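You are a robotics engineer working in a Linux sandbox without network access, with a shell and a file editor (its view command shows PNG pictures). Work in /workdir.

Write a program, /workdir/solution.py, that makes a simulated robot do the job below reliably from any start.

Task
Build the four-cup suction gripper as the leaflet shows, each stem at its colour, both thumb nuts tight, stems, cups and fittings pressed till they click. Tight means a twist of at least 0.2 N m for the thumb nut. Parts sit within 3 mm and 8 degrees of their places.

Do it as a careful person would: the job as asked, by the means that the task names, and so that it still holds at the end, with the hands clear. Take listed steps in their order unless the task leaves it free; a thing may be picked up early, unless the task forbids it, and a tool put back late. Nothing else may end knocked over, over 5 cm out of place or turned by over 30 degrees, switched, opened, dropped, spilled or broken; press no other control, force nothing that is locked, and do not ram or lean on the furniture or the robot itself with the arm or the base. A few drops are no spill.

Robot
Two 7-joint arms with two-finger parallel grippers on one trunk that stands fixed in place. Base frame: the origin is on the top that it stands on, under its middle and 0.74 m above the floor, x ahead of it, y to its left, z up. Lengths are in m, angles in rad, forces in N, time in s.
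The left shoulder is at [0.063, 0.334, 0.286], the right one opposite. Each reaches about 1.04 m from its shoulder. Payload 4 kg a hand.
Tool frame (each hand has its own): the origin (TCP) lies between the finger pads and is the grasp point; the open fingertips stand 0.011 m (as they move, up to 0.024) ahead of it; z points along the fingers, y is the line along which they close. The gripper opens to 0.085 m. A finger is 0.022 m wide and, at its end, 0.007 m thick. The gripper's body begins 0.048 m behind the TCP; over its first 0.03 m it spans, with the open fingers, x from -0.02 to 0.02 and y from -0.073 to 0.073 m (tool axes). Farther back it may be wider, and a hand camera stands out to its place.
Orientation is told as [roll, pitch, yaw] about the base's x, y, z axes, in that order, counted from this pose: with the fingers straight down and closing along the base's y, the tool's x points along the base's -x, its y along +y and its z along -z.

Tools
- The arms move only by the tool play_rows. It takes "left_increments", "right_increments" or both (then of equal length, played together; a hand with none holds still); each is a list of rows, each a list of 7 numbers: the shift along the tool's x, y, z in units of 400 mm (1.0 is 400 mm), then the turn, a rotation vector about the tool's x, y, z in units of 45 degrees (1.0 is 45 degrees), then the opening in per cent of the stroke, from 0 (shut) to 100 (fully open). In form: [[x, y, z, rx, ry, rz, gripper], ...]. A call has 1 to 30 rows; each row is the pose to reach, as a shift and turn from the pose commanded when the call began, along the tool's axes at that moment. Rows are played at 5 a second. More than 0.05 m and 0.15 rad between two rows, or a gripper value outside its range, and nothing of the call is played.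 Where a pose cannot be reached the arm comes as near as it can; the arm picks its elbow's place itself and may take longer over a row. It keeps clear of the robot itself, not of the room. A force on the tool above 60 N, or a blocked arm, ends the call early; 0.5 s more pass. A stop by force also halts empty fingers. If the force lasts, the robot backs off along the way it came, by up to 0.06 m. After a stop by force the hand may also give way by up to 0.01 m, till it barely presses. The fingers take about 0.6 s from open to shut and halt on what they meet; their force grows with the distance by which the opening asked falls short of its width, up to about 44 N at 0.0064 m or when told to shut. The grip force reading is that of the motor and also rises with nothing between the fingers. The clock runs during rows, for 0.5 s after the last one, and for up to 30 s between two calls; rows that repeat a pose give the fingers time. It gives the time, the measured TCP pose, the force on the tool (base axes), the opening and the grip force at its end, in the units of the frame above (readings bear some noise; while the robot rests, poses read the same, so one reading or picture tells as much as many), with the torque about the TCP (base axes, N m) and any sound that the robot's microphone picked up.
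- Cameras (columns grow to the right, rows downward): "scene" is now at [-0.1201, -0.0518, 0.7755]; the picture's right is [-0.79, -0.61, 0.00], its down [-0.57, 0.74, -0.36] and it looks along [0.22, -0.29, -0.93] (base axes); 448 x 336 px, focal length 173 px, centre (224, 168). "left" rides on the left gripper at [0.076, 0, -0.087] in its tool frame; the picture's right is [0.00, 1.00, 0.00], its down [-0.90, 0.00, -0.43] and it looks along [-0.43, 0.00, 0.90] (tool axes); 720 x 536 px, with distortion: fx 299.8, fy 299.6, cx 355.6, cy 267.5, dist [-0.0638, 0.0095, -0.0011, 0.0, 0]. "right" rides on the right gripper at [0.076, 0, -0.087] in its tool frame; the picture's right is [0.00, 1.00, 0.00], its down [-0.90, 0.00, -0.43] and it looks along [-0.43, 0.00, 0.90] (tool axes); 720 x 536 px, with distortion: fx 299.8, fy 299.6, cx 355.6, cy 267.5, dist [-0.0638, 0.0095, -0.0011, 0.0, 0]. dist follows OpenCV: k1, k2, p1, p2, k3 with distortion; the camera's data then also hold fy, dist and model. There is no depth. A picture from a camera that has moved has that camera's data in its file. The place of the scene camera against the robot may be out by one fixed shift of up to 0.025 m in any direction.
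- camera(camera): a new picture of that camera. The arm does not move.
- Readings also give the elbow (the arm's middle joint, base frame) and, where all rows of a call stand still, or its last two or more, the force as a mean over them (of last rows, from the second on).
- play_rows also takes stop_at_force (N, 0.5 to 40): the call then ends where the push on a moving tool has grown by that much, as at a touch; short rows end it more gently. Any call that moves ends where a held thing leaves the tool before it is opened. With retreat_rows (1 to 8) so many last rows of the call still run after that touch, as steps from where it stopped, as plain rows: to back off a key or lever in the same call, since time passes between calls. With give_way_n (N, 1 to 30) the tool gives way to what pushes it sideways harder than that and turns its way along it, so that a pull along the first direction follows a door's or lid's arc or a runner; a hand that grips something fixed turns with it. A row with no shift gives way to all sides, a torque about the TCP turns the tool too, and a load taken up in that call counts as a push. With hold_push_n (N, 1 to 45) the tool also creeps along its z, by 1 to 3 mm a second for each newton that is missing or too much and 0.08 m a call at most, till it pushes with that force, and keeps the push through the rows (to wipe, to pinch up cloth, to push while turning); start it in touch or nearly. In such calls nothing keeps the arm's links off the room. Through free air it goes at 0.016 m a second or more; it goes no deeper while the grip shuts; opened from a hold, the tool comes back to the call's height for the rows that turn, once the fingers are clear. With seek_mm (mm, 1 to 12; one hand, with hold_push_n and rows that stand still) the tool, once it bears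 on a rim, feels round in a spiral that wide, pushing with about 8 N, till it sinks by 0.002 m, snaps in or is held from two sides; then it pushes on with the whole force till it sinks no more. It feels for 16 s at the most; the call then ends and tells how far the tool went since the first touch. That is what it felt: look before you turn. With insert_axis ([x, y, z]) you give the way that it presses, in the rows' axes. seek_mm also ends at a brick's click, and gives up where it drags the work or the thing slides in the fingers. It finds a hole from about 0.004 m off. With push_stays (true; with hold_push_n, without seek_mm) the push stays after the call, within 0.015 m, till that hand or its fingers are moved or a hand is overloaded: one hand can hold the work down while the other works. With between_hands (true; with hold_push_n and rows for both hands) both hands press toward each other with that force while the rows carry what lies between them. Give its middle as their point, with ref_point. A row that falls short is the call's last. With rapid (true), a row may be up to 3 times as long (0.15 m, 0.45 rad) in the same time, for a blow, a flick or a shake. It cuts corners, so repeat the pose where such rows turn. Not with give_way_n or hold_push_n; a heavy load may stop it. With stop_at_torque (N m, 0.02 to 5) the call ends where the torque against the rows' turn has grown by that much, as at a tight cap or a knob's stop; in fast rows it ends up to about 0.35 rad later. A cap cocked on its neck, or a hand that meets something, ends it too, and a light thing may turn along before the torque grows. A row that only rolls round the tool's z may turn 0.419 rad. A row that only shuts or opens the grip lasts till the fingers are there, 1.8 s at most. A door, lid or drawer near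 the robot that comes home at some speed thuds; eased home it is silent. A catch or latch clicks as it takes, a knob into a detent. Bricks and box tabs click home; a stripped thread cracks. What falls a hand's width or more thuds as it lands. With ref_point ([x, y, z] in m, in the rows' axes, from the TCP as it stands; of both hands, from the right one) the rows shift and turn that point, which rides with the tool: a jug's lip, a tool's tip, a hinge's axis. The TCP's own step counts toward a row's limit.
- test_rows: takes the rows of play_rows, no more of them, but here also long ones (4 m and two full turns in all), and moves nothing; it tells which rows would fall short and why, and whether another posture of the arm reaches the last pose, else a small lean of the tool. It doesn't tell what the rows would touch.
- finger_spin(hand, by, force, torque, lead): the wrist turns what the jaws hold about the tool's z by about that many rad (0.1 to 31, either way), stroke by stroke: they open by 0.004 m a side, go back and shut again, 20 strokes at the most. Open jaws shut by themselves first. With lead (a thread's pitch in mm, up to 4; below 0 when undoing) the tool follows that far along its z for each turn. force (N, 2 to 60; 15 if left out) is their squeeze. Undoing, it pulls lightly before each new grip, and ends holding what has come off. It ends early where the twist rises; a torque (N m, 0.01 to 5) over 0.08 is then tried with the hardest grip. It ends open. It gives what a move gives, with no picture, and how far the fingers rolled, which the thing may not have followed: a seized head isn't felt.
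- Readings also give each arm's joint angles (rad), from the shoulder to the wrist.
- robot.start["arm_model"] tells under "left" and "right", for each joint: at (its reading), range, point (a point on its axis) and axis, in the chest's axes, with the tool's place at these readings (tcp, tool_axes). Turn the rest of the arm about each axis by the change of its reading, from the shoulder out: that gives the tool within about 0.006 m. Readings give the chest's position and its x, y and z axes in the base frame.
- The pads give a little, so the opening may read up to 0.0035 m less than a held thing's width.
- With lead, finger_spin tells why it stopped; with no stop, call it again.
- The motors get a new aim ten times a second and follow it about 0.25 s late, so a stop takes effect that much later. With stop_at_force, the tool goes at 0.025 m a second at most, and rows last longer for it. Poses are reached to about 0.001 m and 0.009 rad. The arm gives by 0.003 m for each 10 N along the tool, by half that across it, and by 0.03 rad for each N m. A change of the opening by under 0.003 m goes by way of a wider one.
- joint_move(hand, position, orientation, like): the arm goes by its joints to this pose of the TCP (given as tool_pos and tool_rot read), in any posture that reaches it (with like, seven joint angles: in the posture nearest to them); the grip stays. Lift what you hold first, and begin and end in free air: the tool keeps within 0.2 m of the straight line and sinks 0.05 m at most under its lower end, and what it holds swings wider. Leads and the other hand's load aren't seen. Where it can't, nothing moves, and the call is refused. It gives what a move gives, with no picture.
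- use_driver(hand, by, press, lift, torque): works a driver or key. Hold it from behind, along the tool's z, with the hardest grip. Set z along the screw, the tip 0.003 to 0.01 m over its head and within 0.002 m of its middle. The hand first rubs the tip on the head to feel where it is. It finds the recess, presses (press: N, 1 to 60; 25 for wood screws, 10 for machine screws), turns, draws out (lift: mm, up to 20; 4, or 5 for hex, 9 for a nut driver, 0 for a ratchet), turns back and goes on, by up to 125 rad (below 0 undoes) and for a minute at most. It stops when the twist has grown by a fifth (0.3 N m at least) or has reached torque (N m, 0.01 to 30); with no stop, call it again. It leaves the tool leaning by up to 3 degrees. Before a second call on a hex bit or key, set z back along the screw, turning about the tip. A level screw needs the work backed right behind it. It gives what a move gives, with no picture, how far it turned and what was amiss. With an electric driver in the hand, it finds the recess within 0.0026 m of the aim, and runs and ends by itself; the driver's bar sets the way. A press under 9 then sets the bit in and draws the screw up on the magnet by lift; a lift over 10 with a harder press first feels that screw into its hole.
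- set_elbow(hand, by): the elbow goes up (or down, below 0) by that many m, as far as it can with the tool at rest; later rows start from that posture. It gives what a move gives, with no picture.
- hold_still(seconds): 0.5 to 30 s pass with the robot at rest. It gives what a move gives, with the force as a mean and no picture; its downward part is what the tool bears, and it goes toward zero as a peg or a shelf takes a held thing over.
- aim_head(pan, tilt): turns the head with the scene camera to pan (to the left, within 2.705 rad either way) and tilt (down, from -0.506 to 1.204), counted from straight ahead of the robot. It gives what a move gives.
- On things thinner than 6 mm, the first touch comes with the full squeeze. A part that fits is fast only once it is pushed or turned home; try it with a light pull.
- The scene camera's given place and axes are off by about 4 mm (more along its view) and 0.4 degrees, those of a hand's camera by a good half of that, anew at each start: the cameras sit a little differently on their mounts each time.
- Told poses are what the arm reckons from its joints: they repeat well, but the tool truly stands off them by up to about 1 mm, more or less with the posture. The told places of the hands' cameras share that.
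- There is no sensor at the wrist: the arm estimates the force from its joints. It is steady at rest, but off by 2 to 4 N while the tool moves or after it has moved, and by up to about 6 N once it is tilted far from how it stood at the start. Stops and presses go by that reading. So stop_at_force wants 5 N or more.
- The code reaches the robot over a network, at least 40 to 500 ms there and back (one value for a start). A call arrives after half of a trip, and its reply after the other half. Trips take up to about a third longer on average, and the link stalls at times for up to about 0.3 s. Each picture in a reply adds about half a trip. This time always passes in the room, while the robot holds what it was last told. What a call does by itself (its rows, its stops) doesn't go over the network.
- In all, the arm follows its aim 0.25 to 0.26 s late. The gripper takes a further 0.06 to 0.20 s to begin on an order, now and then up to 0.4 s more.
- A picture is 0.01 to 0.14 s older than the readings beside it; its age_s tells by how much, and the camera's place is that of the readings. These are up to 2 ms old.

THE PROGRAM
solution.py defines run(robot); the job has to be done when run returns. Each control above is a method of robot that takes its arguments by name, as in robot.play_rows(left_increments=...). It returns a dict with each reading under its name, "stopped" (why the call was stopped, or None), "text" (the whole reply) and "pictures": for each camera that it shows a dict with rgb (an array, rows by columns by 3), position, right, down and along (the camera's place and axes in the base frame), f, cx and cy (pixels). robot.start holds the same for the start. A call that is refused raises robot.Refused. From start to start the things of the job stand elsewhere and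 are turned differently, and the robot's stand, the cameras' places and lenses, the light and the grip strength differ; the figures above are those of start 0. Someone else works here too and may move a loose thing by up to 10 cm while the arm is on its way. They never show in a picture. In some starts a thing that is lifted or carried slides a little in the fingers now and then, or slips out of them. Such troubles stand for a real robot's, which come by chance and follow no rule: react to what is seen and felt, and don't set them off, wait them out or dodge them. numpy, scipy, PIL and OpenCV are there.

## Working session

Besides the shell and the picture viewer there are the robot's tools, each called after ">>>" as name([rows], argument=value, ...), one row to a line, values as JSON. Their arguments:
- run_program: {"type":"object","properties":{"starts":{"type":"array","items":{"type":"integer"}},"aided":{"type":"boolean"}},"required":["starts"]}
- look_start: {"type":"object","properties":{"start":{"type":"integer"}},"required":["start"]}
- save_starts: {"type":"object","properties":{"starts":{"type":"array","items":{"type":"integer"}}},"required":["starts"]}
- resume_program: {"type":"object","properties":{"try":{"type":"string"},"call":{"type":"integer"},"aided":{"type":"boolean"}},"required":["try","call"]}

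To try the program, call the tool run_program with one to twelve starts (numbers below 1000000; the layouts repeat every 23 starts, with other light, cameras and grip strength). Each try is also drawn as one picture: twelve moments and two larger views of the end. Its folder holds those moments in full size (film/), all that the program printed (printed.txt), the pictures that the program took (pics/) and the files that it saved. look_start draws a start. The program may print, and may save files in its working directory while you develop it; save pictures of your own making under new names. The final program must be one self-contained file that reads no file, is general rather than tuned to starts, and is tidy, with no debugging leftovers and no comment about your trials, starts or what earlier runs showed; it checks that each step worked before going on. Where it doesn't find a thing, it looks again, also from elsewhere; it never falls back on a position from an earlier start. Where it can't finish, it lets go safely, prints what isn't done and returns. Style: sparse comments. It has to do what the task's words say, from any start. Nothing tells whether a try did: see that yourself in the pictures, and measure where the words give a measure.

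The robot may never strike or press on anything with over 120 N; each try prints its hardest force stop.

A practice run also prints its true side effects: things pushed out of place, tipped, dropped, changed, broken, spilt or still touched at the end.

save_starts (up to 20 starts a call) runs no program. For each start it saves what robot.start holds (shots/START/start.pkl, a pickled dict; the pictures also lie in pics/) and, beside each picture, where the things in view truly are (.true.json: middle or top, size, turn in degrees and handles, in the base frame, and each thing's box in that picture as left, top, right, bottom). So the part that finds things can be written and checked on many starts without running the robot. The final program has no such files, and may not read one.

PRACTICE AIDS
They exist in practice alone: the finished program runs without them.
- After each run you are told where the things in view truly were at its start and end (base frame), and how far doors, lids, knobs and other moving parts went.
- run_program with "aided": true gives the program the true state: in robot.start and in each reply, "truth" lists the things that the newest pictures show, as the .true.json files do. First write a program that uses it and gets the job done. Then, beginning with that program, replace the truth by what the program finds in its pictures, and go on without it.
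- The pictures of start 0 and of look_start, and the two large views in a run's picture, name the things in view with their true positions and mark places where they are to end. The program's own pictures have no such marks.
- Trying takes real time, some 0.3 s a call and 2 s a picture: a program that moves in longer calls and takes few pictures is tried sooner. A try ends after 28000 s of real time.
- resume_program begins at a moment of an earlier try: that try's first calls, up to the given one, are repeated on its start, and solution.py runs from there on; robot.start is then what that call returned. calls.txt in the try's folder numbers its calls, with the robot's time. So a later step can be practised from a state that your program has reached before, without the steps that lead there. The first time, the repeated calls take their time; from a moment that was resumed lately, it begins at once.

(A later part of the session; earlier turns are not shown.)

```bash
cd /workdir; cat src/i_job.py
```

```text
# ---------------------------------------------------------------- the job

WORK_X = 0.312
HELPER_REST = tool_at((0.45, 0.4, 0.28), np.pi / 2)
ATTEMPTS = 14
NUT_TORQUE, NIP_TORQUES = 0.24, (0.3, 0.38)
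SPIN_YAW = 3.7


class Job(Bench):
    def __init__(self, robot):
        super().__init__(robot)
        self.helper = Arm(self.link, "left")
        self.body_home, self.colours, self.heard = None, (), 0

    # ------------------------------------------------------------ getting ready

    def hunt(self, name, shape, level, point, single=False):
        for station, shots in self.rounds(np.array(point)):
            found = [entry for group in ([[shot] for shot in shots] if single else [shots])
                     for entry in find(shape, group, station, 0.3, level * MM)]
            merit, pose = max(found, key=lambda entry: entry[0], default=(0, None))
            if merit > PLAIN_MERIT:
                return pose, shots
        raise Trouble(f"the {name} is nowhere to be seen")

    def calibrate(self):
        """Finds how the camera sits on the hand from views all round the gasket and the plate."""
        eye, point = self.arm.eye, STATIONS[0]

        def adjust(sheets, reaches):
            def scene(v):
                return [Sight(shot, shape, pose @ flat(x, y, 0, yaw), camera=shot.tool @ eye.told @ frame(v[:3], v[3:6]))
                        for (shape, pose), (x, y, yaw) in zip(sheets, v[6:].reshape(-1, 3)) for shot in shots]

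            start = np.r_[(inverse(eye.told) @ eye.mount)[:3, 3], rotvec_of(inverse(eye.told) @ eye.mount), [0] * 3 * len(sheets)]
            values, _ = fit(scene, [2.5 * MM] * 3 + [0.005] * 3 + [5 * MM, 5 * MM, 0.03] * len(sheets), reaches, start)
            eye.mount = eye.told @ frame(values[:3], values[3:6])
            return scene(values)[0].pose

        for _ in range(3):
            eye.mount = eye.told
            gasket, shots = self.hunt(GASKET.name, GASKET.shape, GASKET.stands, point, single=True)
            point = gasket[:2, 3]
            for x, y, z, yaw in ((0, -0.04, 0.1, 250), (-0.03, -0.02, 0.09, 180), (0, 0.02, 0.1, 90)):
                self.go(self.arm.within_reach(tool_at((*point + (x, y), z), yaw * DEG)))
                shots.append(self.arm.look())
            gasket = adjust([(GASKET.shape, gasket)], (14, 10, 7, 5, 3, 2))
            plates = [(PLATE.shape, pose) for merit, pose in find(PLATE.shape, shots[-3:], point, 0.2, PLATE.stands * MM)
                      if merit > PLAIN_MERIT]
            gasket = adjust([(GASKET.shape, gasket)] + plates[:1], (3, 2, 1.5, 1.5))
            if min(merit_of(GASKET.shape, gasket, [shot]) for shot in shots) > PLAIN_MERIT:
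                return point, shots
        raise Trouble("the pictures of the gasket do not agree")

    def list_parts(self, point, shots, board, counts):
        for kind, count in counts:
            found = find(kind.shape, shots, point, 0.24, kind.stands * MM, self.things())
            relief = self.relief()
            poses = [pose for merit, pose in found if merit > PLAIN_MERIT and not relief.heights(pose[:3, 3])][:count]
            self.parts += [Part(kind, pose) for pose in poses]
            self.parts += [Part(kind, flat(*point), known=False) for _ in range(count - len(poses))]
        self.boards += [(board, pose) for _, pose in find(board, shots, point, 0.15, 0, self.things())[:1]]

    def survey(self):
        self.helper.move(HELPER_REST)
        point, shots = self.calibrate()
        self.list_parts(point, shots[:4], SHEET_BOARD, ((GASKET, 1), (PLATE, 1), (NUT, 2), (PLUG, 4)))
        self.find_body(STATIONS[1])
        self.body_home = self.body
        board, shots = self.hunt("second board", RACK_BOARD, 0, STATIONS[2])
        self.list_parts(board[:2, 3], shots, RACK_BOARD,
                        [(CUP, 4)] + [(kind, 1) for kind in (*STEMS.values(), SENSOR, COUPLER, SILENCER)])

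    def find_body(self, point):
        """Finds the body afresh, by its top layer; the lettering on its flange tells which way round it lies."""
        shape, top = self.layers()[-1] if self.body is not None else (BODY, frame())
        pose, shots = self.hunt("gripper body", shape, top[2, 3] / MM, point)
        body = at_height(pose, 0)

        def lettering(pose):
            strip = np.mgrid[-130:130:1.0, -47:-34:1.0, FLANGE_TOP:FLANGE_TOP + 1].reshape(3, -1).T * MM
            total = 0
            for shot in shots:
                seen = strip[~BODY.hides(strip, apply(inverse(pose), shot.camera[:3, 3]))]
                pixels = shot.project(apply(pose, seen))
                along = unit(shot.project(apply(pose, seen + (MM, 0, 0))) - pixels)
                total += (ramp(edge_strength(shot, pixels, along), FAINT_EDGE, CLEAR_EDGE) * sample(shot.free, pixels)).sum()
            return total

        ways = (body, body @ flat(0, 0, 0, np.pi))
        self.move_body(max(ways, key=lettering if self.body is None else lambda pose: pose[:, 0] @ self.body[:, 0]))

    def layers(self):
        return [(BODY, self.body)] + [part.thing for part in self.parts if part.mounted and not part.kind.shape.round]

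    def move_body(self, pose):
        for part in self.parts:
            if part.mounted:
                part.pose = pose @ inverse(self.body) @ part.pose
        self.body = pose

    def follow_body(self, shot, reaches=(5, 3, 2, 1.5)):
        """Corrects the body's pose from a picture; tells whether it was still there."""
        others = [thing for thing in self.things() if thing[0].round and apart(thing[1], self.body) < 0.2]
        if self.load:
            others.append((self.load.kind.shape, shot.tool @ self.hold.pose))

        def scene(v):
            moved = [(shape, self.body @ flat(*v) @ inverse(self.body) @ pose) for shape, pose in self.layers()]
            return [Sight(shot, *layer, others + [other for other in moved if other is not layer]) for layer in moved]

        values, share = fit(scene, (3 * MM, 3 * MM, 0.01 * MM, 0.02), reaches)
        if share > PLAIN_MERIT:
            self.move_body(at_height(self.body @ flat(*values), 0))
        return share > PLAIN_MERIT

    def draw_body_out(self):
        """Where the body lies too close to the right shoulder to be worked on, the left hand slides it forward."""
        helper, lean = self.helper, 0.44
        between = np.mean([pose[1, 3] for _, pose in self.boards])
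        for attempt in itertools.count():
            (x, y), skew = self.body[:2, 3], wrap(2 * yaw_of(self.body) - np.pi) / 2
            if -0.012 < x - WORK_X < 0.025 and abs(skew) < 8 * DEG:
                return
            if attempt == 4 or any(part.mounted and part.kind in FITTINGS for part in self.parts):
                raise Trouble("the body could not be brought within reach")
            self.go(tool_at((0.22, -0.72, VIEW_HEIGHT), np.pi))
            hold = tool_at((0, np.clip(self.arm.shoulder[1] + 0.045 + 0.01 * attempt - y, 0.005, 0.04), 0.04), np.pi / 2, lean)
            grip = flat(x, y, 0, skew) @ hold
            helper.move(shifted(grip, (0.1, 0.2, 0.17)), shifted(grip, (0.03, 0.055, 0.1)), backed(grip, 0.06), rest=1)
            if self.follow_body(helper.look(), (9, 6, 3, 2, 1.5)) and helper.creep(grip, 10) < 6 * MM:
                helper.set_grip(0)
                if abs(helper.opening / MM - BODY_WIDTH) < 4:
                    helper.move(flat(WORK_X + 0.012, between, 0.001) @ hold, step=0.008, rest=3, free=False)
                helper.set_grip(STROKE)
            for _ in range(2):
                lifted = at_height(helper.aim, max(helper.aim[2, 3], 0.11))
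                if not helper.move(lifted, shifted(lifted, (0.05, 0.15, 0.09)), HELPER_REST)["stopped"]:
                    break
            self.find_body((WORK_X, between))

    def get_ready(self):
        self.survey()
        self.draw_body_out()

    # ------------------------------------------------------------ any part

    def install(self, kind, port, finish):
        """Brings the nearest part of a kind to its place; finish() makes it fast there and checks it."""
        part = min((part for part in self.parts if part.kind is kind and not part.mounted),
                   key=lambda part: apart(part.pose, self.body) + (not part.known))
        part.port, finished = port, 0
        for _ in range(ATTEMPTS):
            try:
                if self.load and len(part.failed) > 1:
                    self.set_down()
                if not self.load:
                    if not part.known:
                        self.seek(part)
                    if not self.on_place(part) or kind in FITTINGS or finished > 1 + 2 * (kind is NUT):
                        self.draw_body_out()
                        self.take(part)
                        finished = 0
                if self.load and not self.offer(part):
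                    self.set_down()
                    continue
                finished += 1
                finish(part)
                part.pose, part.mounted, part.known = self.place(part, kind.seated), True, True
                return
            except Mishap as mishap:
                print(f"{kind.name}: {mishap}; trying again")
                self.recover(part)
        raise Trouble(f"the {kind.name} could not be fitted")

    def recover(self, part):
        arm = self.arm
        if self.load and (arm.opening < 0.004 or arm.read("grip_force") < 2):
            lost = arm.aim @ self.hold.pose
            part.pose, self.load = shifted(lost, (part.pose - lost)[:3, 3].clip(-0.05, 0.05)), None
        if self.load:
            part.failed.append(arm.aim)
            arm.creep(raised(arm.aim, 0.025), 12)
        else:
            if arm.read("grip_force") > 2 or arm.aim[2, 3] < 0.13:
                self.let_go()
            part.known = False

    def on_place(self, part):
        kind = part.kind
        offset = inverse(self.place(part, 0)) @ part.pose
        x, y, foot = (apply(offset, kind.shape.middle) - kind.shape.middle) / MM
        aligned = kind.shape.round or offset[0, 0] > 0.99 or kind is GASKET and offset[0, 0] < -0.99
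        return np.hypot(x, y) < 3 and kind.seated - 4 < foot < kind.lowered + 2 and tilt_of(offset) < 20 * DEG and aligned

    def seek(self, part):
        """Looks for a loose part where it may be and, unless it shows plainly there, all along the table."""
        best = (0.8 * PLAIN_MERIT, None, ())
        for station, shots in self.rounds(part.pose[:3, 3]):
            if norm(station - self.body[:2, 3]) < 0.17:
                if not any(map(self.follow_body, shots)):
                    self.find_body(self.body[:2, 3])
                if part.kind is PLUG and self.fell_into_pocket(part, shots):
                    return
            best = max(best, self.spot(part, shots, station, 0.3), key=lambda entry: entry[0])
            if best[0] > part.kind.sure:
                break
        merit, pose, shots = best
        if pose is None:
            raise Trouble(f"the {part.kind.name} is nowhere to be seen")
        if apart_flat(pose, shots[0].tool) > 0.13:
            closer = self.spot(part, self.views(pose[:3, 3]), pose[:3, 3], 0.06)
            merit, pose, shots = closer if closer[0] > 0.8 * merit else best
        self.settle(part, pose, shots)

    def aim_at_place(self, part, tool):
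        """Looks at the load over its place; returns the tool pose that brings it in, if there is one."""
        kind, before = part.kind, self.hold
        hover = raised(tool, (kind.entry - kind.lowered + 20) * MM)
        self.go(hover if kind.shape.round else self.arm.within_reach(shifted(hover, (-0.055, 0, 0.02))))
        shot = self.arm.look()
        self.measure_hold(shot)
        if not self.follow_body(shot):
            self.find_body(self.body[:2, 3])
        seats = same_poses(kind, self.place(part, kind.lowered))
        aimed = max(seats @ inverse(self.hold.pose), key=lambda pose: pose[:3, 1] @ tool[:3, 1])
        if apart(aimed, tool) < 8 * MM and abs(self.hold.askew - before.askew) < 4 * DEG:
            return aimed
        return stance(self.arm, self.relief(), self.hold, seats, tool)

    def offer(self, part):
        """Carries the load to its place and lowers it in, unless it has to be gripped anew for that."""
        arm, kind = self.arm, part.kind
        depth = (kind.entry - kind.lowered) * MM
        tool = stance(arm, self.relief(), self.hold, same_poses(kind, self.place(part, kind.lowered)), arm.aim)
        for ahead, aside in ((0, 0), (0, 0), (1, 0), (-1, 0), (0, 1), (0, -1)):
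            if tool is not None:
                tool = self.aim_at_place(part, tool)
            if tool is None:
                return False
            goal = shifted(tool, (ahead * MM, aside * MM, 0))
            if apart_flat(arm.aim, goal) > 0.01 or norm(rotvec_of(inverse(arm.aim) @ goal)) > 0.1:
                self.go(raised(goal, depth + 0.015))
            self.check_load(arm.move(raised(goal, depth + 0.012), raised(goal, depth + 0.003), step=0.008, rest=1))
            self.heard = len(self.link.sounds)
            if kind.shape.round:
                entered = arm.creep(goal, 10 if kind in FITTINGS else 6, 0.0015) < max(depth - 0.003, 0.002)
            else:
                entered = self.lower_sheet(kind, goal)
            self.check_load(self.link.state)
            if entered:
                return True
            self.check_load(arm.move(raised(goal, depth + 0.01), step=0.006))
        raise Mishap("it does not go in")

    def lower_sheet(self, kind, goal):
        """The studs get thicker on the way down: there the sheet is rubbed round until it slips over."""
        arm, step = self.arm, raised(goal, (STUD_STEP - kind.lowered) * MM)
        if arm.creep(raised(step, 0.002), 6, 0.002) > 0.002:
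            return False
        for inner, outer in ((0.4, 1.3), (0.8, 2.0), (1.2, 2.6)):
            low = at_height(goal, min(step[2, 3], arm.pose[2, 3]) - 0.002)
            spiral = np.linspace(inner, outer, 29) * MM * np.exp(0.63j * np.arange(29))
            arm.play([shifted(low, (point.real, point.imag, 0)) for point in spiral] + [low], free=False)
            if arm.creep(goal, 6, 0.002) < 0.0025:
                return True
        return False

    def look_at_place(self, part):
        top = self.place(part, part.kind.seated)[:3, 3] + 2 * part.kind.shape.middle
        self.go(self.arm.within_reach(tool_at(top + UP * 0.085, np.pi if part.kind.shape.round else np.pi / 2)), STROKE)
        return self.arm.look()

    def check_seated(self, part):
        shape, part.pose = part.kind.shape, self.place(part, part.kind.seated)
        for closely in (False, True):
            shots = self.views(part.pose[:3, 3]) if closely else [self.look_at_place(part)]
            self.follow_body(shots[len(shots) // 2])
            seat, others = self.place(part, part.kind.seated), self.things(part)
            pose, _ = refine(shape, seat, shots, LOOSE / 3, others)
            points = [shape.middle] if shape.round else shape.hull
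            if merit_of(shape, pose, shots, others) > 0.8 * PLAIN_MERIT and abs(apply(pose - seat, points)).max() < 2.2 * MM:
                return
        raise Mishap("it does not sit in its place")

    # ------------------------------------------------------------ plugs, gasket and plate

    def pocket_filled(self, port, shots):
        """A plug shows as an evenly bright disc, an empty pocket is shaded."""
        disc = apply(self.body, (np.mgrid[-5:6, -5:6, :1].reshape(3, -1).T + (port, 0, BODY_TOP)) * MM)
        values = np.concatenate([sample(shot.hsv[2], pixels)[sample(shot.free, pixels) > 0.99]
                                 for shot in shots for pixels in [shot.project(disc)]])
        return len(values) > 60 and np.percentile(values, 25) > 0.8

    def fell_into_pocket(self, part, shots):
        taken = [other.port for other in self.parts if other.kind is PLUG and other.mounted]
        for port in set(PORTS) - set(taken):
            if self.pocket_filled(port, shots):
                part.port = port
                part.pose, part.known = self.place(part, PLUG.seated), True
                return True
        return False

    def drop_plug(self, part):
        if self.load:
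            self.let_go()
        part.pose = self.place(part, PLUG.seated)
        if not self.pocket_filled(part.port, [self.look_at_place(part)]):
            raise Mishap("it is not in its pocket")

    def lay_sheet(self, part):
        if self.load:
            self.let_go(14)
        self.check_seated(part)

    def fit_plugs(self):
        for _ in PORTS:
            taken = [part.port for part in self.parts if part.mounted]
            self.install(PLUG, max(set(PORTS) - set(taken)), self.drop_plug)

    def fit_gasket(self):
        self.install(GASKET, 0, self.lay_sheet)

    def fit_plate(self):
        self.install(PLATE, 0, self.lay_sheet)
        shots = self.views(self.body[:3, 3], (-1.1, 0))
        marks = [apply(self.body, (np.mgrid[-9:10, -4:5, :1].reshape(3, -1).T + (port, MARK_Y, PLATE_TOP)) * MM) for port in PORTS]
        shares = {colour: [sum(sample(shot.coloured(colour) * shot.free, shot.project(mark)).mean() for shot in shots)
                           for mark in marks] for colour in STEMS}
        self.colours = max(itertools.permutations(STEMS), key=lambda order: sum(shares[c][k] for k, c in enumerate(order)))

    # ------------------------------------------------------------ thumb nuts

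    def tighten_nut(self, part):
        """Spins the nut down until the twist has reached the torque, then nips it up."""
        arm = self.arm

        def tool(foot, yaw):
            return flat(*self.place(part, foot)[:3, 3], yaw) @ inverse(usual_hold(NUT).pose)

        def spin(foot, angle, torque):
            reply = arm.spin(angle, torque, THREAD_PITCH)
            if "hold nothing" in (reply["stopped"] or ""):
                raise Mishap("it is not on its stud")
            foot = max(foot - reply["fingers rolled"] * THREAD_PITCH / (2 * np.pi), NUT.seated)
            arm.move(tool(foot, yaw_of(arm.aim)), step=0.003, rest=1)
            return foot, "rose to the torque" in (reply["stopped"] or "")

        if self.load:
            self.let_go(10)
        foot = np.clip(part.pose[2, 3] / MM, NUT.seated, THREAD_TOP)
        self.go(tool(STUD_TOP + 25, SPIN_YAW), (NUT.width + 9) * MM)
        if arm.creep(tool(foot, SPIN_YAW), 8) > 2 * MM:
            raise Mishap("the fingers met something")
        for _ in range(6):
            foot, tight = spin(foot, 11, NUT_TORQUE)
            if tight:
                break
        for torque in NIP_TORQUES if tight else ():
            spin(foot, 1.5, torque)
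        self.let_go()
        arm.straighten()
        if not tight:
            raise Mishap("it does not get tight")
        self.check_seated(part)

    def fit_nuts(self):
        for stud in STUDS[::-1]:
            self.install(NUT, stud, self.tighten_nut)

    # ------------------------------------------------------------ parts that click

    def clicked(self):
        sounds = [sound for sound, _ in self.link.sounds[self.heard:]]
        return sounds[-1:] == ["snap"]

    def press(self, start, depths, most):
        """Goes down step by step until a click, or until the push has grown by the most that is allowed."""
        arm = self.arm
        arm.move(start, step=0.003, rest=1, free=False)
        rest = arm.force[2]
        for depth in depths:
            if self.clicked() or arm.force[2] - rest > most:
                break
            arm.move(raised(start, -depth * MM), free=False)
        return self.clicked()

    def press_fitting(self, part):
        arm = self.arm
        start = raised(arm.aim, part.kind.lowered * MM - (arm.aim @ self.hold.pose)[2, 3])
        if not self.press(start, np.arange(1.5, 8, 0.8), 18):
            raise Mishap("it does not click")
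        self.let_go()

    def press_again(self, part):
        """Draws a fitting up a little and clicks it in anew; a stem with a cup on is taken from the side."""
        arm, kind = self.arm, part.kind
        cups = [cup for cup in self.parts if cup.kind is CUP and cup.mounted and cup.port == part.port]
        hold = hold_at((0, 0, 31), kind.width, 5, -0.9) if cups else usual_hold(kind)
        tool = stance(arm, self.relief(part, *cups), hold, same_poses(kind, part.pose))
        if tool is None:
            raise Mishap("there is no room for the fingers")
        self.grasp(part, tool, kind.width, look=False)
        arm.move(raised(arm.aim, 0.005), step=0.002, free=False)
        self.heard = len(self.link.sounds)
        self.press_fitting(part)
        part.pose = self.place(part, kind.seated)

    def press_cup(self, part):
        """The cup is let go on its barb and pressed on its rim, so lightly that the stem under it stays fast."""
        arm, opening = self.arm, 0.021
        if self.load:
            self.let_go(8)
        else:
            self.heard = len(self.link.sounds)
        part.pose = self.place(part, CUP.seated)
        if any(sound == "snap" for sound, _ in self.link.sounds[self.heard:]):
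            return
        rim = tool_at(part.pose[:3, 3] + UP * (CUP_HEIGHT * MM + finger_reach(opening)), np.pi)
        self.go(raised(rim, 0.022), opening)
        arm.creep(raised(rim, 0.005), 6, 0.004)
        self.press(raised(rim, 0.0025), np.arange(0.5, 5.1, 0.5), 7)
        arm.move(raised(rim, 0.02), step=0.01)
        if not any(sound == "snap" for sound, _ in self.link.sounds[self.heard:]):
            raise Mishap("it does not click")

    def come_loose(self):
        """How many of the parts that clicked have been heard to let go again."""
        clicks = sum(1 if sound == "snap" else -1 for sound, _ in self.link.sounds)
        return sum(part.mounted and part.kind in (*FITTINGS, CUP) for part in self.parts) - clicks

    def click_in(self, kind, port):
        self.install(kind, port, self.press_cup if kind is CUP else self.press_fitting)
        if self.come_loose() <= 0:
            return
        where = [place for sound, place in self.link.sounds if sound == "pop"][-1]
        for part in sorted((part for part in self.parts if part.mounted and part.kind in FITTINGS),
                           key=lambda part: norm(part.pose[:2, 3] - where[:2])):
            if self.come_loose() > 0:
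                print(f"something came loose: pressing the {part.kind.name} again")
                self.press_again(part)

    def fit_fittings(self):
        for kind, port in ((COUPLER, AIR_IN), (SENSOR, 0), (SILENCER, EXHAUST)):
            self.click_in(kind, port)

    def fit_stems(self):
        for colour, port in zip(self.colours, PORTS):
            self.click_in(STEMS[colour], port)

    def fit_cups(self):
        for port in PORTS:
            self.click_in(CUP, port)

    # ------------------------------------------------------------ tidying up

    def push_body_back(self):
        """Two fingertips on its front slide the finished gripper back to where the body lay."""
        def pushing(body):
            body = body if body[1, 0] > 0 else body @ flat(0, 0, 0, np.pi)
            return backed(body @ tool_at((0, -BODY_WIDTH / 2 * MM - 0.009, 0.019), np.pi / 2, -0.6), finger_reach(STROKE))

        arm = self.arm
        self.go(shifted(pushing(self.body), (0.012, 0, 0.03)), STROKE)
        arm.creep(shifted(pushing(self.body), (0.006, 0, 0)), 8)
        home = shifted(self.body_home, (0.005, self.body[1, 3] - self.body_home[1, 3], 0))
        arm.creep(pushing(home), 40)
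        arm.move(shifted(arm.aim, (0.02, 0, 0.005)), shifted(arm.aim, (0.09, 0, 0.06)), shifted(arm.aim, (0.1, 0, 0.2)), step=0.025)
        arm.move(tool_at((0.36, home[1, 3], 0.24), np.pi))

    def give_up(self):
        try:
            if self.load:
                self.set_down()
        except Mishap:
            self.arm.creep(at_height(self.arm.aim, 0.025), 6)
        self.let_go()


def run(robot):
    job = Job(robot)
    steps = [("finding the parts", job.get_ready), ("filter plugs", job.fit_plugs), ("gasket", job.fit_gasket),
             ("port plate", job.fit_plate), ("thumb nuts", job.fit_nuts), ("fittings", job.fit_fittings),
             ("stems", job.fit_stems), ("cups", job.fit_cups), ("putting the gripper back", job.push_body_back)]
    for number, (_, step) in enumerate(steps):
        try:
            step()
        except (Trouble, Mishap) as reason:
            print(f"Stopped: {reason}. Not done: {', '.join(name for name, _ in steps[number:])}.")
            job.give_up()
            return
    print("The gripper is built.")
```

```bash
cd /workdir; cat src/h_hand.py src/f_find.py
```

```text
# ---------------------------------------------------------------- looking, taking and carrying

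STATIONS = [(0.24, y) for y in (-0.6, -0.3, 0.0, 0.22, -0.82)]
VIEW_HEIGHT = 0.16
PLAIN_MERIT = 0.3


@dataclass(eq=False)
class Part:
    kind: Kind
    pose: np.ndarray
    known: bool = True      # the pose can be believed
    standing: bool = True   # upright, at a height that is known
    shots: tuple = ()       # the pictures that found it, if it is not standing
    port: float = 0.0       # its place along the body
    mounted: bool = False
    failed: list = field(default_factory=list)

    @property
    def thing(self):
        return self.kind.shape, self.pose


class Bench:
    """What is where on the table, and the right hand's ways to see it and move it."""

    def __init__(self, robot):
        self.link = Link(robot)
        self.arm = Arm(self.link, "right")
        self.body, self.boards, self.parts = None, [], []
        self.load = self.hold = self.taken = None

    def things(self, *but):
        body = [] if self.body is None else [(BODY, self.body)]
        return body + [part.thing for part in self.parts if part.known and part not in (self.load, *but)]

    def relief(self, *but):
        columns = [(COLUMN, flat(*self.arm.shoulder[:2] * side)) for side in ((1, 1), (0, 0), (1, -1))]
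        return Relief(columns + self.boards + self.things(*but))

    def place(self, part, height):
        return self.body @ flat(part.port * MM, 0, height * MM)

    def go(self, goal, grip=None):
        """Moves the hand to the goal over whatever is in the way, low and slow while it carries something."""
        arm = self.arm
        cloud = hand_cloud(*sorted((round(arm.opening / MM), round((grip or arm.opening) / MM))))
        clear, floor, step = 0.022, 0.06, 0.04
        if self.load:
            cloud = np.r_[cloud, apply(self.hold.pose, self.load.kind.shape.skin[::3])]
            clear, floor, step = 0.014, 0.035, 0.026
        relief = Relief(self.boards + self.things())
        if abs(arm.read("joint angles")[2]) > 1.6 and not self.load:
            arm.straighten()
        for _ in range(3):
            route = arm.route(goal)
            lowest = (cloud @ route[:, 2, :3].T).min(0) + route[:, 2, 3]
            height = route[:, 2, 3] + np.maximum(clear - relief.gaps(route, cloud, 12), floor - lowest).clip(0)
            moves = np.diff(route, axis=0)
            rows = np.r_[0, np.maximum(np.linalg.norm(moves[:, :2, 3], axis=1) / step,
                                       np.linalg.norm(moves[:, :3, :3], axis=(1, 2)) / 0.17).cumsum()]
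            route[:, 2, 3] = (height - 0.022 * (abs(rows - rows[:, None]) - 1).clip(0)).max(1)
            marks = np.linspace(0, rows[-1], int(rows[-1]) + 2)
            reply = arm.move(*route[abs(rows - marks[:, None]).argmin(1)], goal, step=0.048, rest=1, grip=grip)
            self.check_load(reply)
            if not cut_short(reply):
                return
            if not reply["stopped"]:
                arm.straighten()
            elif "left the tool" not in reply["stopped"]:
                self.check_load(arm.move(raised(arm.aim, 0.03), step=0.02))
                floor += 0.05
        raise Mishap("the hand did not get there")

    def check_load(self, reply):
        gone = self.arm.opening < 0.004 or self.arm.read("grip_force") < 2 or "left the tool" in (reply["stopped"] or "")
        if self.load and gone:
            raise Mishap("it slipped out of the fingers")

    def views(self, point, twists=(-1.1, 0, 1.1)):
        """Pictures from above a point, the hand turned another way for each."""
        arm, shots = self.arm, []
        bearing = np.arctan2(point[1] - arm.shoulder[1], point[0] - arm.shoulder[0])
        height = max(VIEW_HEIGHT, Relief(self.things()).heights(np.array(point), 80) + 0.055)
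        for twist in twists if arm.posture(arm.aim)[3] < 0 else twists[::-1]:
            self.go(arm.within_reach(tool_at((*point[:2], height), np.pi + 0.6 * bearing + twist)), None if self.load else STROKE)
            shots.append(arm.look())
        return shots

    def rounds(self, point):
        """Sets of pictures, each with the point that it shows: first round this one, then along the table."""
        point = np.clip(point[:2], (0.17, -0.85), (0.36, 0.25))
        for station in [point] + sorted(STATIONS, key=lambda station: norm(station - point)):
            yield np.array(station), self.views(station)

    def spot(self, part, shots, point, radius):
        """The likeliest (merit, pose, pictures) of a loose part, however it lies."""
        shape = part.kind.shape
        found = [(merit - 0.05 * sum(apart(tool, pose) < 0.06 for tool in part.failed[1:4]), pose, shots)
                 for merit, pose in find(shape, shots, point, radius, self.relief(part), self.things(part))]
        return max(found, key=lambda entry: entry[0], default=(0, None, shots))

    def settle(self, part, pose, shots):
        """Takes a pose from the pictures as the part's own, levelled if it stands on something known."""
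        shape, others = part.kind.shape, self.things(part)
        if part.kind is PLUG and pose[2, 2] < 0:
            pose = turned_over(pose, shape)
        part.pose, part.known, part.standing, part.shots = pose, True, False, tuple(shots)
        middle = apply(pose, shape.middle)
        foot = middle[2] - shape.middle[2]
        ground = np.percentile(self.relief(part).heights(apply(pose, shape.hull)), 60 if shape.round else 97)
        level = min(ground, part.kind.stands * MM, key=lambda z: abs(z - foot))
        if tilt_of(pose) < (22 if shape.round else 2.5) * DEG and abs(level - foot) < 4 * MM:
            upright, _ = refine(shape, flat(*middle[:2], level, yaw_of(pose)), shots, STANDING, others)
            if merit_of(shape, upright, shots, others) > 0.87 * merit_of(shape, pose, shots, others):
                part.pose, part.standing, part.shots = upright, True, ()

    def confirm(self, part, shot):
        """Corrects the part's pose from a close picture, if it is still there."""
        shape, others = part.kind.shape, self.things(part)
        pose, _ = refine(shape, part.pose, (shot, *part.shots), STANDING if part.standing else LOOSE, others)
        if merit_of(shape, pose, [shot], others) < 0.8 * PLAIN_MERIT:
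            raise Mishap("it is not where it was")
        change = pose @ inverse(part.pose)
        part.pose = pose
        return change

    def grasp(self, part, tool, width, look=True):
        """Comes in along the fingers and shuts them on the part."""
        arm, relief = self.arm, self.relief(part)
        opening = (width + (14 if relief.elbow_room(tool[None], width)[0] > 2 else 7)) * MM
        nearest = apply(inverse(tool) @ part.pose, part.kind.shape.skin)[:, 2].min()
        away = finger_reach(width * MM) - nearest
        part.failed.append(tool)
        self.go(backed(tool, away + 0.028), opening)
        if look:
            tool = self.confirm(part, arm.look()) @ tool
        arm.move(backed(tool, away + 0.016), step=0.015)
        short = arm.creep(tool, 7)
        if short > 3.5 * MM:
            raise Mishap("the fingers met something")
        if short:
            arm.move(raised(arm.aim, 0.5 * MM), free=False)
        self.squeeze(part, width)
        if abs(arm.opening / MM - width) > 4:
            raise Mishap("the fingers did not get hold of it")
        pose = inverse(arm.aim) @ part.pose
        pose[1, 3] -= apply(pose, part.kind.shape.middle)[1]
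        if part.kind is PLUG and pose[2, 2] > 0.1:
            pose = turned_over(pose, PLUG.shape)
        self.load, self.hold, self.taken = part, Hold(pose, width), pose
        part.failed.clear()

    def squeeze(self, part, width):
        self.arm.set_grip((width - 4.5) * MM if part.kind.soft else 0)

    def take(self, part):
        seats = same_poses(part.kind, self.place(part, part.kind.lowered))
        self.grasp(part, *plan_grasp(self.arm, self.relief(part), part.kind, part.pose, seats, part.failed))
        if self.arm.creep(raised(self.arm.aim, 0.02), 11) > 0.01:
            self.let_go()
            raise Mishap("it is caught on something")
        self.check_load(self.link.state)

    def let_go(self, wider=7):
        """Opens a little and backs out along the fingers."""
        arm, away = self.arm, 0.03
        if self.load:
            self.load.pose = arm.pose @ self.hold.pose
            away = finger_reach(arm.opening) - apply(self.hold.pose, self.load.kind.shape.skin)[:, 2].min() + 0.012
            arm.set_grip(max(arm.opening, (self.hold.width - 1) * MM) + wider * MM)
        elif arm.read("grip_force") > 2:
            arm.set_grip(arm.opening + wider * MM)
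        self.load = self.hold = None
        goal = backed(arm.aim, away)
        for _ in range(2):
            if not arm.move(goal, step=0.012)["stopped"]:
                break

    def measure_hold(self, shot):
        """Where the load sits in the fingers. One view leaves doubt, so a slide or a turn has to show plainly."""
        shape, before = self.load.kind.shape, self.taken
        pads = apply(inverse(before), (0, 0, finger_reach(shot.opening) - 0.007))

        def unlikely(v):
            return np.minimum(0.035 * (v[..., 0] / MM) ** 2, 0.15) + 9 * abs(v[..., 2]) + 0.7 * np.hypot(v[..., 3], v[..., 4])

        def fitted(slide, turn, start=None):
            return fit(lambda v: [Sight(shot, shape, shot.tool @ nudged(before, pads, v))],
                       (0.6 * MM, MM, slide, turn / 15, turn, 0.02), (4, 3, 2, 1.5), start)

        fits = [fitted(MM, 1e-3)]
        if fits[0][1] < 0.7 or abs(fits[0][0][:3]).max() > MM:
            grid = np.array(list(itertools.product(np.arange(-9, 10, 1.5) * MM, [0], np.arange(-3, 24, 1.5) * MM,
                                                   [0], np.arange(-8, 9) * 3 * MM / shape.radius, [0])))
            evidence = Evidence(shape, [shot])
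            evidence.blur(2.2)
            scores = evidence.score(np.array([shot.tool @ nudged(before, pads, v) for v in grid]))
            fits += [fitted(8 * MM, 1e-3, (0, 0, slide * MM, 0, 0, 0)) for slide in (0, 3, 6, 10)]
            fits += [fitted(8 * MM, 0.3, v) for v in grid[np.argsort(unlikely(grid) / 2 - scores)[:4]]]
        values, share = max(fits, key=lambda f: f[1] - min(unlikely(f[0]), 0.3))
        if share < 0.25:
            raise Mishap("it does not show in the fingers as it should")
        self.hold = Hold(nudged(before, pads, values), self.hold.width)

    def set_down(self):
        """Puts the load on a free spot or, if there is none, back where it was taken from."""
        part = self.load
        tool = plan_set_down(self.arm, self.relief(), part.kind, self.hold)
        if tool is None:
            tool = part.pose @ inverse(self.hold.pose)
        self.go(raised(tool, 0.025))
        self.arm.creep(raised(tool, -MM), 6, 0.003)
        self.let_go(14)
        part.known = False


# ---------------------------------------------------------------- finding things

STANDING = np.array([3 * MM, 3 * MM, 0, 0, 0, 0.03])
LOOSE = np.array([3 * MM, 3 * MM, 3 * MM, 0.15, 0.15, 0.15])


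class Evidence:
    """Scores many poses of one shape at once by the colours and edges in some pictures.

    The ground is a height for a thing that stands upright, or the relief that a loose thing lies on.
    """

    def __init__(self, shape, shots, others=(), ground=0.0):
        self.shape, self.shots, self.ground, self.loose = shape, shots, ground, not np.isscalar(ground)
        self.masks = [{colour: shot.coloured(colour) for colour in shape.aspects[1]} for shot in shots]
        self.free = [shot.free.copy() for shot in shots]
        for (shot, free), (other, pose) in itertools.product(zip(shots, self.free), others):
            pixels = shot.project(apply(pose, other.skin[other.round | (other.colours == "vivid")][::3]))
            if len(pixels) and abs(pixels).max() < 2000:
                cv2.fillConvexPoly(free, cv2.convexHull(pixels.round().astype(np.int32)), 0)
        self.blur(1.2)

    def blur(self, pixels):
        self.fields = [shot.edge_field(pixels) for shot in self.shots]

    def facing(self, poses, shot):
        """The poses' axes, those of a round shape turned to face the camera, and the aspect that each shows."""
        axes = poses[:, :3, :3].transpose(0, 2, 1)
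        if not self.shape.round:
            return axes, np.zeros(len(poses), int)
        towards = unit(shot.camera[:3, 3] - poses[:, :3, 3] - self.shape.middle @ axes)
        side = unit(np.cross(axes[:, 2], towards))
        elevation = np.arcsin((axes[:, 2] * towards).sum(1).clip(-1, 1))
        aspect = abs(elevation[:, None] - ELEVATIONS).argmin(1)
        return np.stack([np.cross(side, axes[:, 2]), side, axes[:, 2]], 1), aspect

    def shares(self, poses):
        """The share of edges and the share of colour that agree, for each pose."""
        edges, patches = self.shape.aspects
        total = sum(patch[:, :, 3].clip(0).sum(1) for patch in patches.values()) + 1e-9
        agree, seen = np.zeros((2, 2, len(poses)))
        for shot, free, field_, masks in zip(self.shots, self.free, self.fields, self.masks):
            axes, aspect = self.facing(poses, shot)
            points = edges[aspect, :, :3] @ axes + poses[:, None, :3, 3]
            pixels = shot.project(points)
            x, y = np.moveaxis(unit(shot.project(points + MM * edges[aspect, :, 3:] @ axes) - pixels), -1, 0)
            vectors, weight = sample(field_, pixels), sample(free, pixels) / edges.shape[1]
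            agree[0] += (weight * np.clip(vectors[..., 0] * (y * y - x * x) - vectors[..., 1] * 2 * x * y, 0, 1)).sum(1)
            seen[0] += weight.sum(1)
            for colour, patch in patches.items():
                pixels = shot.project(patch[aspect, :, :3] @ axes + poses[:, None, :3, 3])
                weight = sample(free, pixels) * patch[aspect, :, 3] / total[aspect, None]
                agree[1] += (weight * sample(masks[colour], pixels)).sum(1)
                seen[1] += weight.clip(0).sum(1)
        return agree.clip(0) / np.maximum(seen + 0.2, 0.6 * len(self.shots))

    def resting(self, poses):
        """1 where a pose rests on the ground, down to 0 where it floats, is sunk in or lies off the table."""
        if not self.loose:
            return np.ones(len(poses))
        points = self.shape.hull @ poses[:, :3, :3].transpose(0, 2, 1) + poses[:, None, :3, 3]
        floating = (points[..., 2] - self.ground.heights(points, 3)).min(1)
        sunk = np.percentile(self.ground.heights(points) - points[..., 2], 80, axis=1)
        aslant = ramp(abs(poses[:, 2, 2]) * np.hypot(*poses[:, :2, 2].T), 0.15, 0.45)
        return (ramp(floating, 12 * MM, 3 * MM) * ramp(sunk, 8 * MM, 0) * (1 - 0.2 * aslant)
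                * (abs(poses[:, 0, 3] - 0.22) < 0.22))

    def score(self, poses):
        edges, colour = self.shares(poses)
        return (edges + 0.2) * (colour + 0.1) * self.resting(poses)

    def guesses(self, count):
        """Random poses that put a point of the shape on a pixel of its colour, near an edge."""
        poses = [np.zeros((0, 4, 4))]
        for shot, free, field_, masks in zip(self.shots, self.free, self.fields, self.masks):
            colour = min(masks, key=lambda name: masks[name].sum() / np.sum(self.shape.colours == name))
            busy = cv2.dilate(np.linalg.norm(field_, axis=2), np.ones((11, 11))) > 0.25
            pixels = np.argwhere(masks[colour] * free * busy > 0.5)[:, ::-1]
            if len(pixels):
                pixels = pixels[abs(shot.on_level(pixels, 0.02)[:, 0] - 0.22) < 0.26]
            if not len(pixels):
                continue
            angles = np.c_[RANDOM.uniform(-np.pi, np.pi, count), np.zeros((count, 2))]
            if self.loose and self.shape.round:
                angles[:, 1] = np.where(RANDOM.random(count) < 0.6, RANDOM.choice((0, 1, 1, 1, 2), count) * np.pi / 2,
                                        RANDOM.uniform(0, np.pi, count))
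            elif self.loose:
                angles[:, 1:] = RANDOM.normal(0, (0.1, 0.25), (count, 2))
            guess = np.tile(np.eye(4), (count, 1, 1))
            guess[:, :3, :3] = Rotation.from_euler("ZYX", angles).as_matrix()
            anchor = np.einsum("nij,nj->ni", guess[:, :3, :3], some(self.shape.skin[self.shape.colours == colour], count))
            foot = self.ground
            if self.loose:
                foot = (RANDOM.choice((0, 0, BOARD_TOP, BOARD_TOP, RACK_TOP, BODY_TOP, PLATE_TOP), (count, 1)) * MM
                        - (guess[:, 2, :3] @ self.shape.hull.T).min(1, keepdims=True))
            guess[:, :3, 3] = shot.on_level(some(pixels, count), foot + anchor[:, 2:]) - anchor
            poses.append(guess[self.resting(guess) > 0.5])
        return np.concatenate(poses)

    def jittered(self, poses, size, freedom):
        steps = RANDOM.normal(0, size, (len(poses), 6)) * RANDOM.uniform(0.2, 1, (len(poses), 1)) * (freedom > 0)
        moved = poses.copy()
        moved[:, :3, :3] = Rotation.from_rotvec(1.5 * steps[:, 3:] / self.shape.radius).as_matrix() @ poses[:, :3, :3]
        moved[:, :3, 3] += steps[:, :3] + (poses - moved)[:, :3, :3] @ self.shape.middle
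        return moved

    def best(self, poses, scores, count):
        """The best poses, only one of any that are nearly the same."""
        order = np.argsort(-scores)[:30 * count]
        ends = np.c_[poses[order, :3, 3], poses[order, :3] @ (0.1 * (not self.shape.round), 0, 0.03, 1)]
        near = np.linalg.norm
        chosen = []
        for k in range(len(order)):
            if len(chosen) < count and (not chosen or near(ends[chosen] - ends[k], axis=1).min() > 9 * MM):
                chosen.append(k)
        return poses[order[chosen]], scores[order[chosen]]

    def search(self, centre, radius):
        """Likely poses within the radius of the centre."""
        self.blur(4)
        poses = self.guesses(20000 if self.loose else 2500 if self.shape.round else 12000)
        poses = poses[np.linalg.norm(poses[:, :2, 3] - centre[:2], axis=1) < radius]
        if not len(poses):
            return []
        scores = np.concatenate([self.score(batch) for batch in np.array_split(poses, len(poses) // 2000 + 1)])
        for blur, count, size in ((4, 120, 5 * MM), (2.2, 40, 2.5 * MM), (1.2, 16, 1.2 * MM)):
            self.blur(blur)
            poses, _ = self.best(poses, scores, count)
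            for _ in range(10 if self.loose else 6):
                trials = self.jittered(np.repeat(poses, 12, 0), size, LOOSE if self.loose else STANDING)
                trials[::12] = poses
                scores = self.score(trials).reshape(-1, 12)
                poses, scores = trials[12 * np.arange(len(poses)) + scores.argmax(1)], scores.max(1)
        return list(self.best(poses, scores, 8)[0])


def turned_over(pose, shape):
    """The pose of a round shape end for end, with its thickest stretch in the same place."""
    radius = np.hypot(*shape.skin[:, :2].T)
    thick = shape.skin[radius > 0.75 * radius.max(), 2]
    return pose @ frame(UP * (thick.min() + thick.max()), (np.pi, 0, 0))


def refine(shape, pose, shots, spread, others=(), reaches=(5, 3, 2, 1.5)):
    """The pose laid on the pictures' edges, and the share of its edges that agree."""
    free = np.eye(6)[spread > 0]

    def moved(values):
        return nudged(pose, shape.middle, values @ free)

    near = [(other, at) for other, at in others if apart(at, pose) < shape.radius + other.radius + 0.04]
    values, share = fit(lambda v: [Sight(shot, shape, moved(v), near) for shot in shots], spread[spread > 0], reaches)
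    return moved(values), share


def merit_of(shape, pose, shots, others=(), evidence=None):
    """How plainly the pictures show the shape at this pose, from 0 to 1."""
    evidence = evidence or Evidence(shape, shots, others)
    _, edges = refine(shape, pose, shots, STANDING / 100, others, (1.5,))
    coarse, colour = evidence.shares(pose[None])[:, 0]
    return (edges + coarse) / 2 * min(1, colour + 0.3) * evidence.resting(pose[None])[0]


def edge_support(shape, pose, shots):
    """How many of the shape's edge points the pictures bear out, less a share of all that they should."""
    sights = [Sight(shot, shape, pose) for shot in shots]
    _, distance, weight = map(np.concatenate, zip(*(sight.edges(sight.visible(), 2.5) for sight in sights)))
    return (weight * np.exp(-(distance / 0.9) ** 2) - 0.35).sum()


def find(shape, shots, centre, radius, ground, others=()):
    """Distinct (merit, pose) of a shape in the pictures, best first."""
    evidence = Evidence(shape, shots, others, ground)

    def refined(guess):
        return refine(shape, guess, shots, LOOSE if evidence.loose else STANDING, others, (3, 2, 1.5))[0]

    poses = map(refined, evidence.search(np.asarray(centre), radius))
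    found = sorted(((merit_of(shape, pose, shots, others, evidence), pose) for pose in poses), key=lambda entry: -entry[0])
    if found and evidence.loose and shape.round:
        merit, pose = found[0]
        found[0] = merit, max(refined(pose), refined(turned_over(pose, shape)), key=lambda way: edge_support(shape, way, shots))
    middles = [apply(pose, shape.middle) for _, pose in found]
    return [entry for k, entry in enumerate(found) if all(norm(middles[k] - m) > 12 * MM for m in middles[:k])]
```

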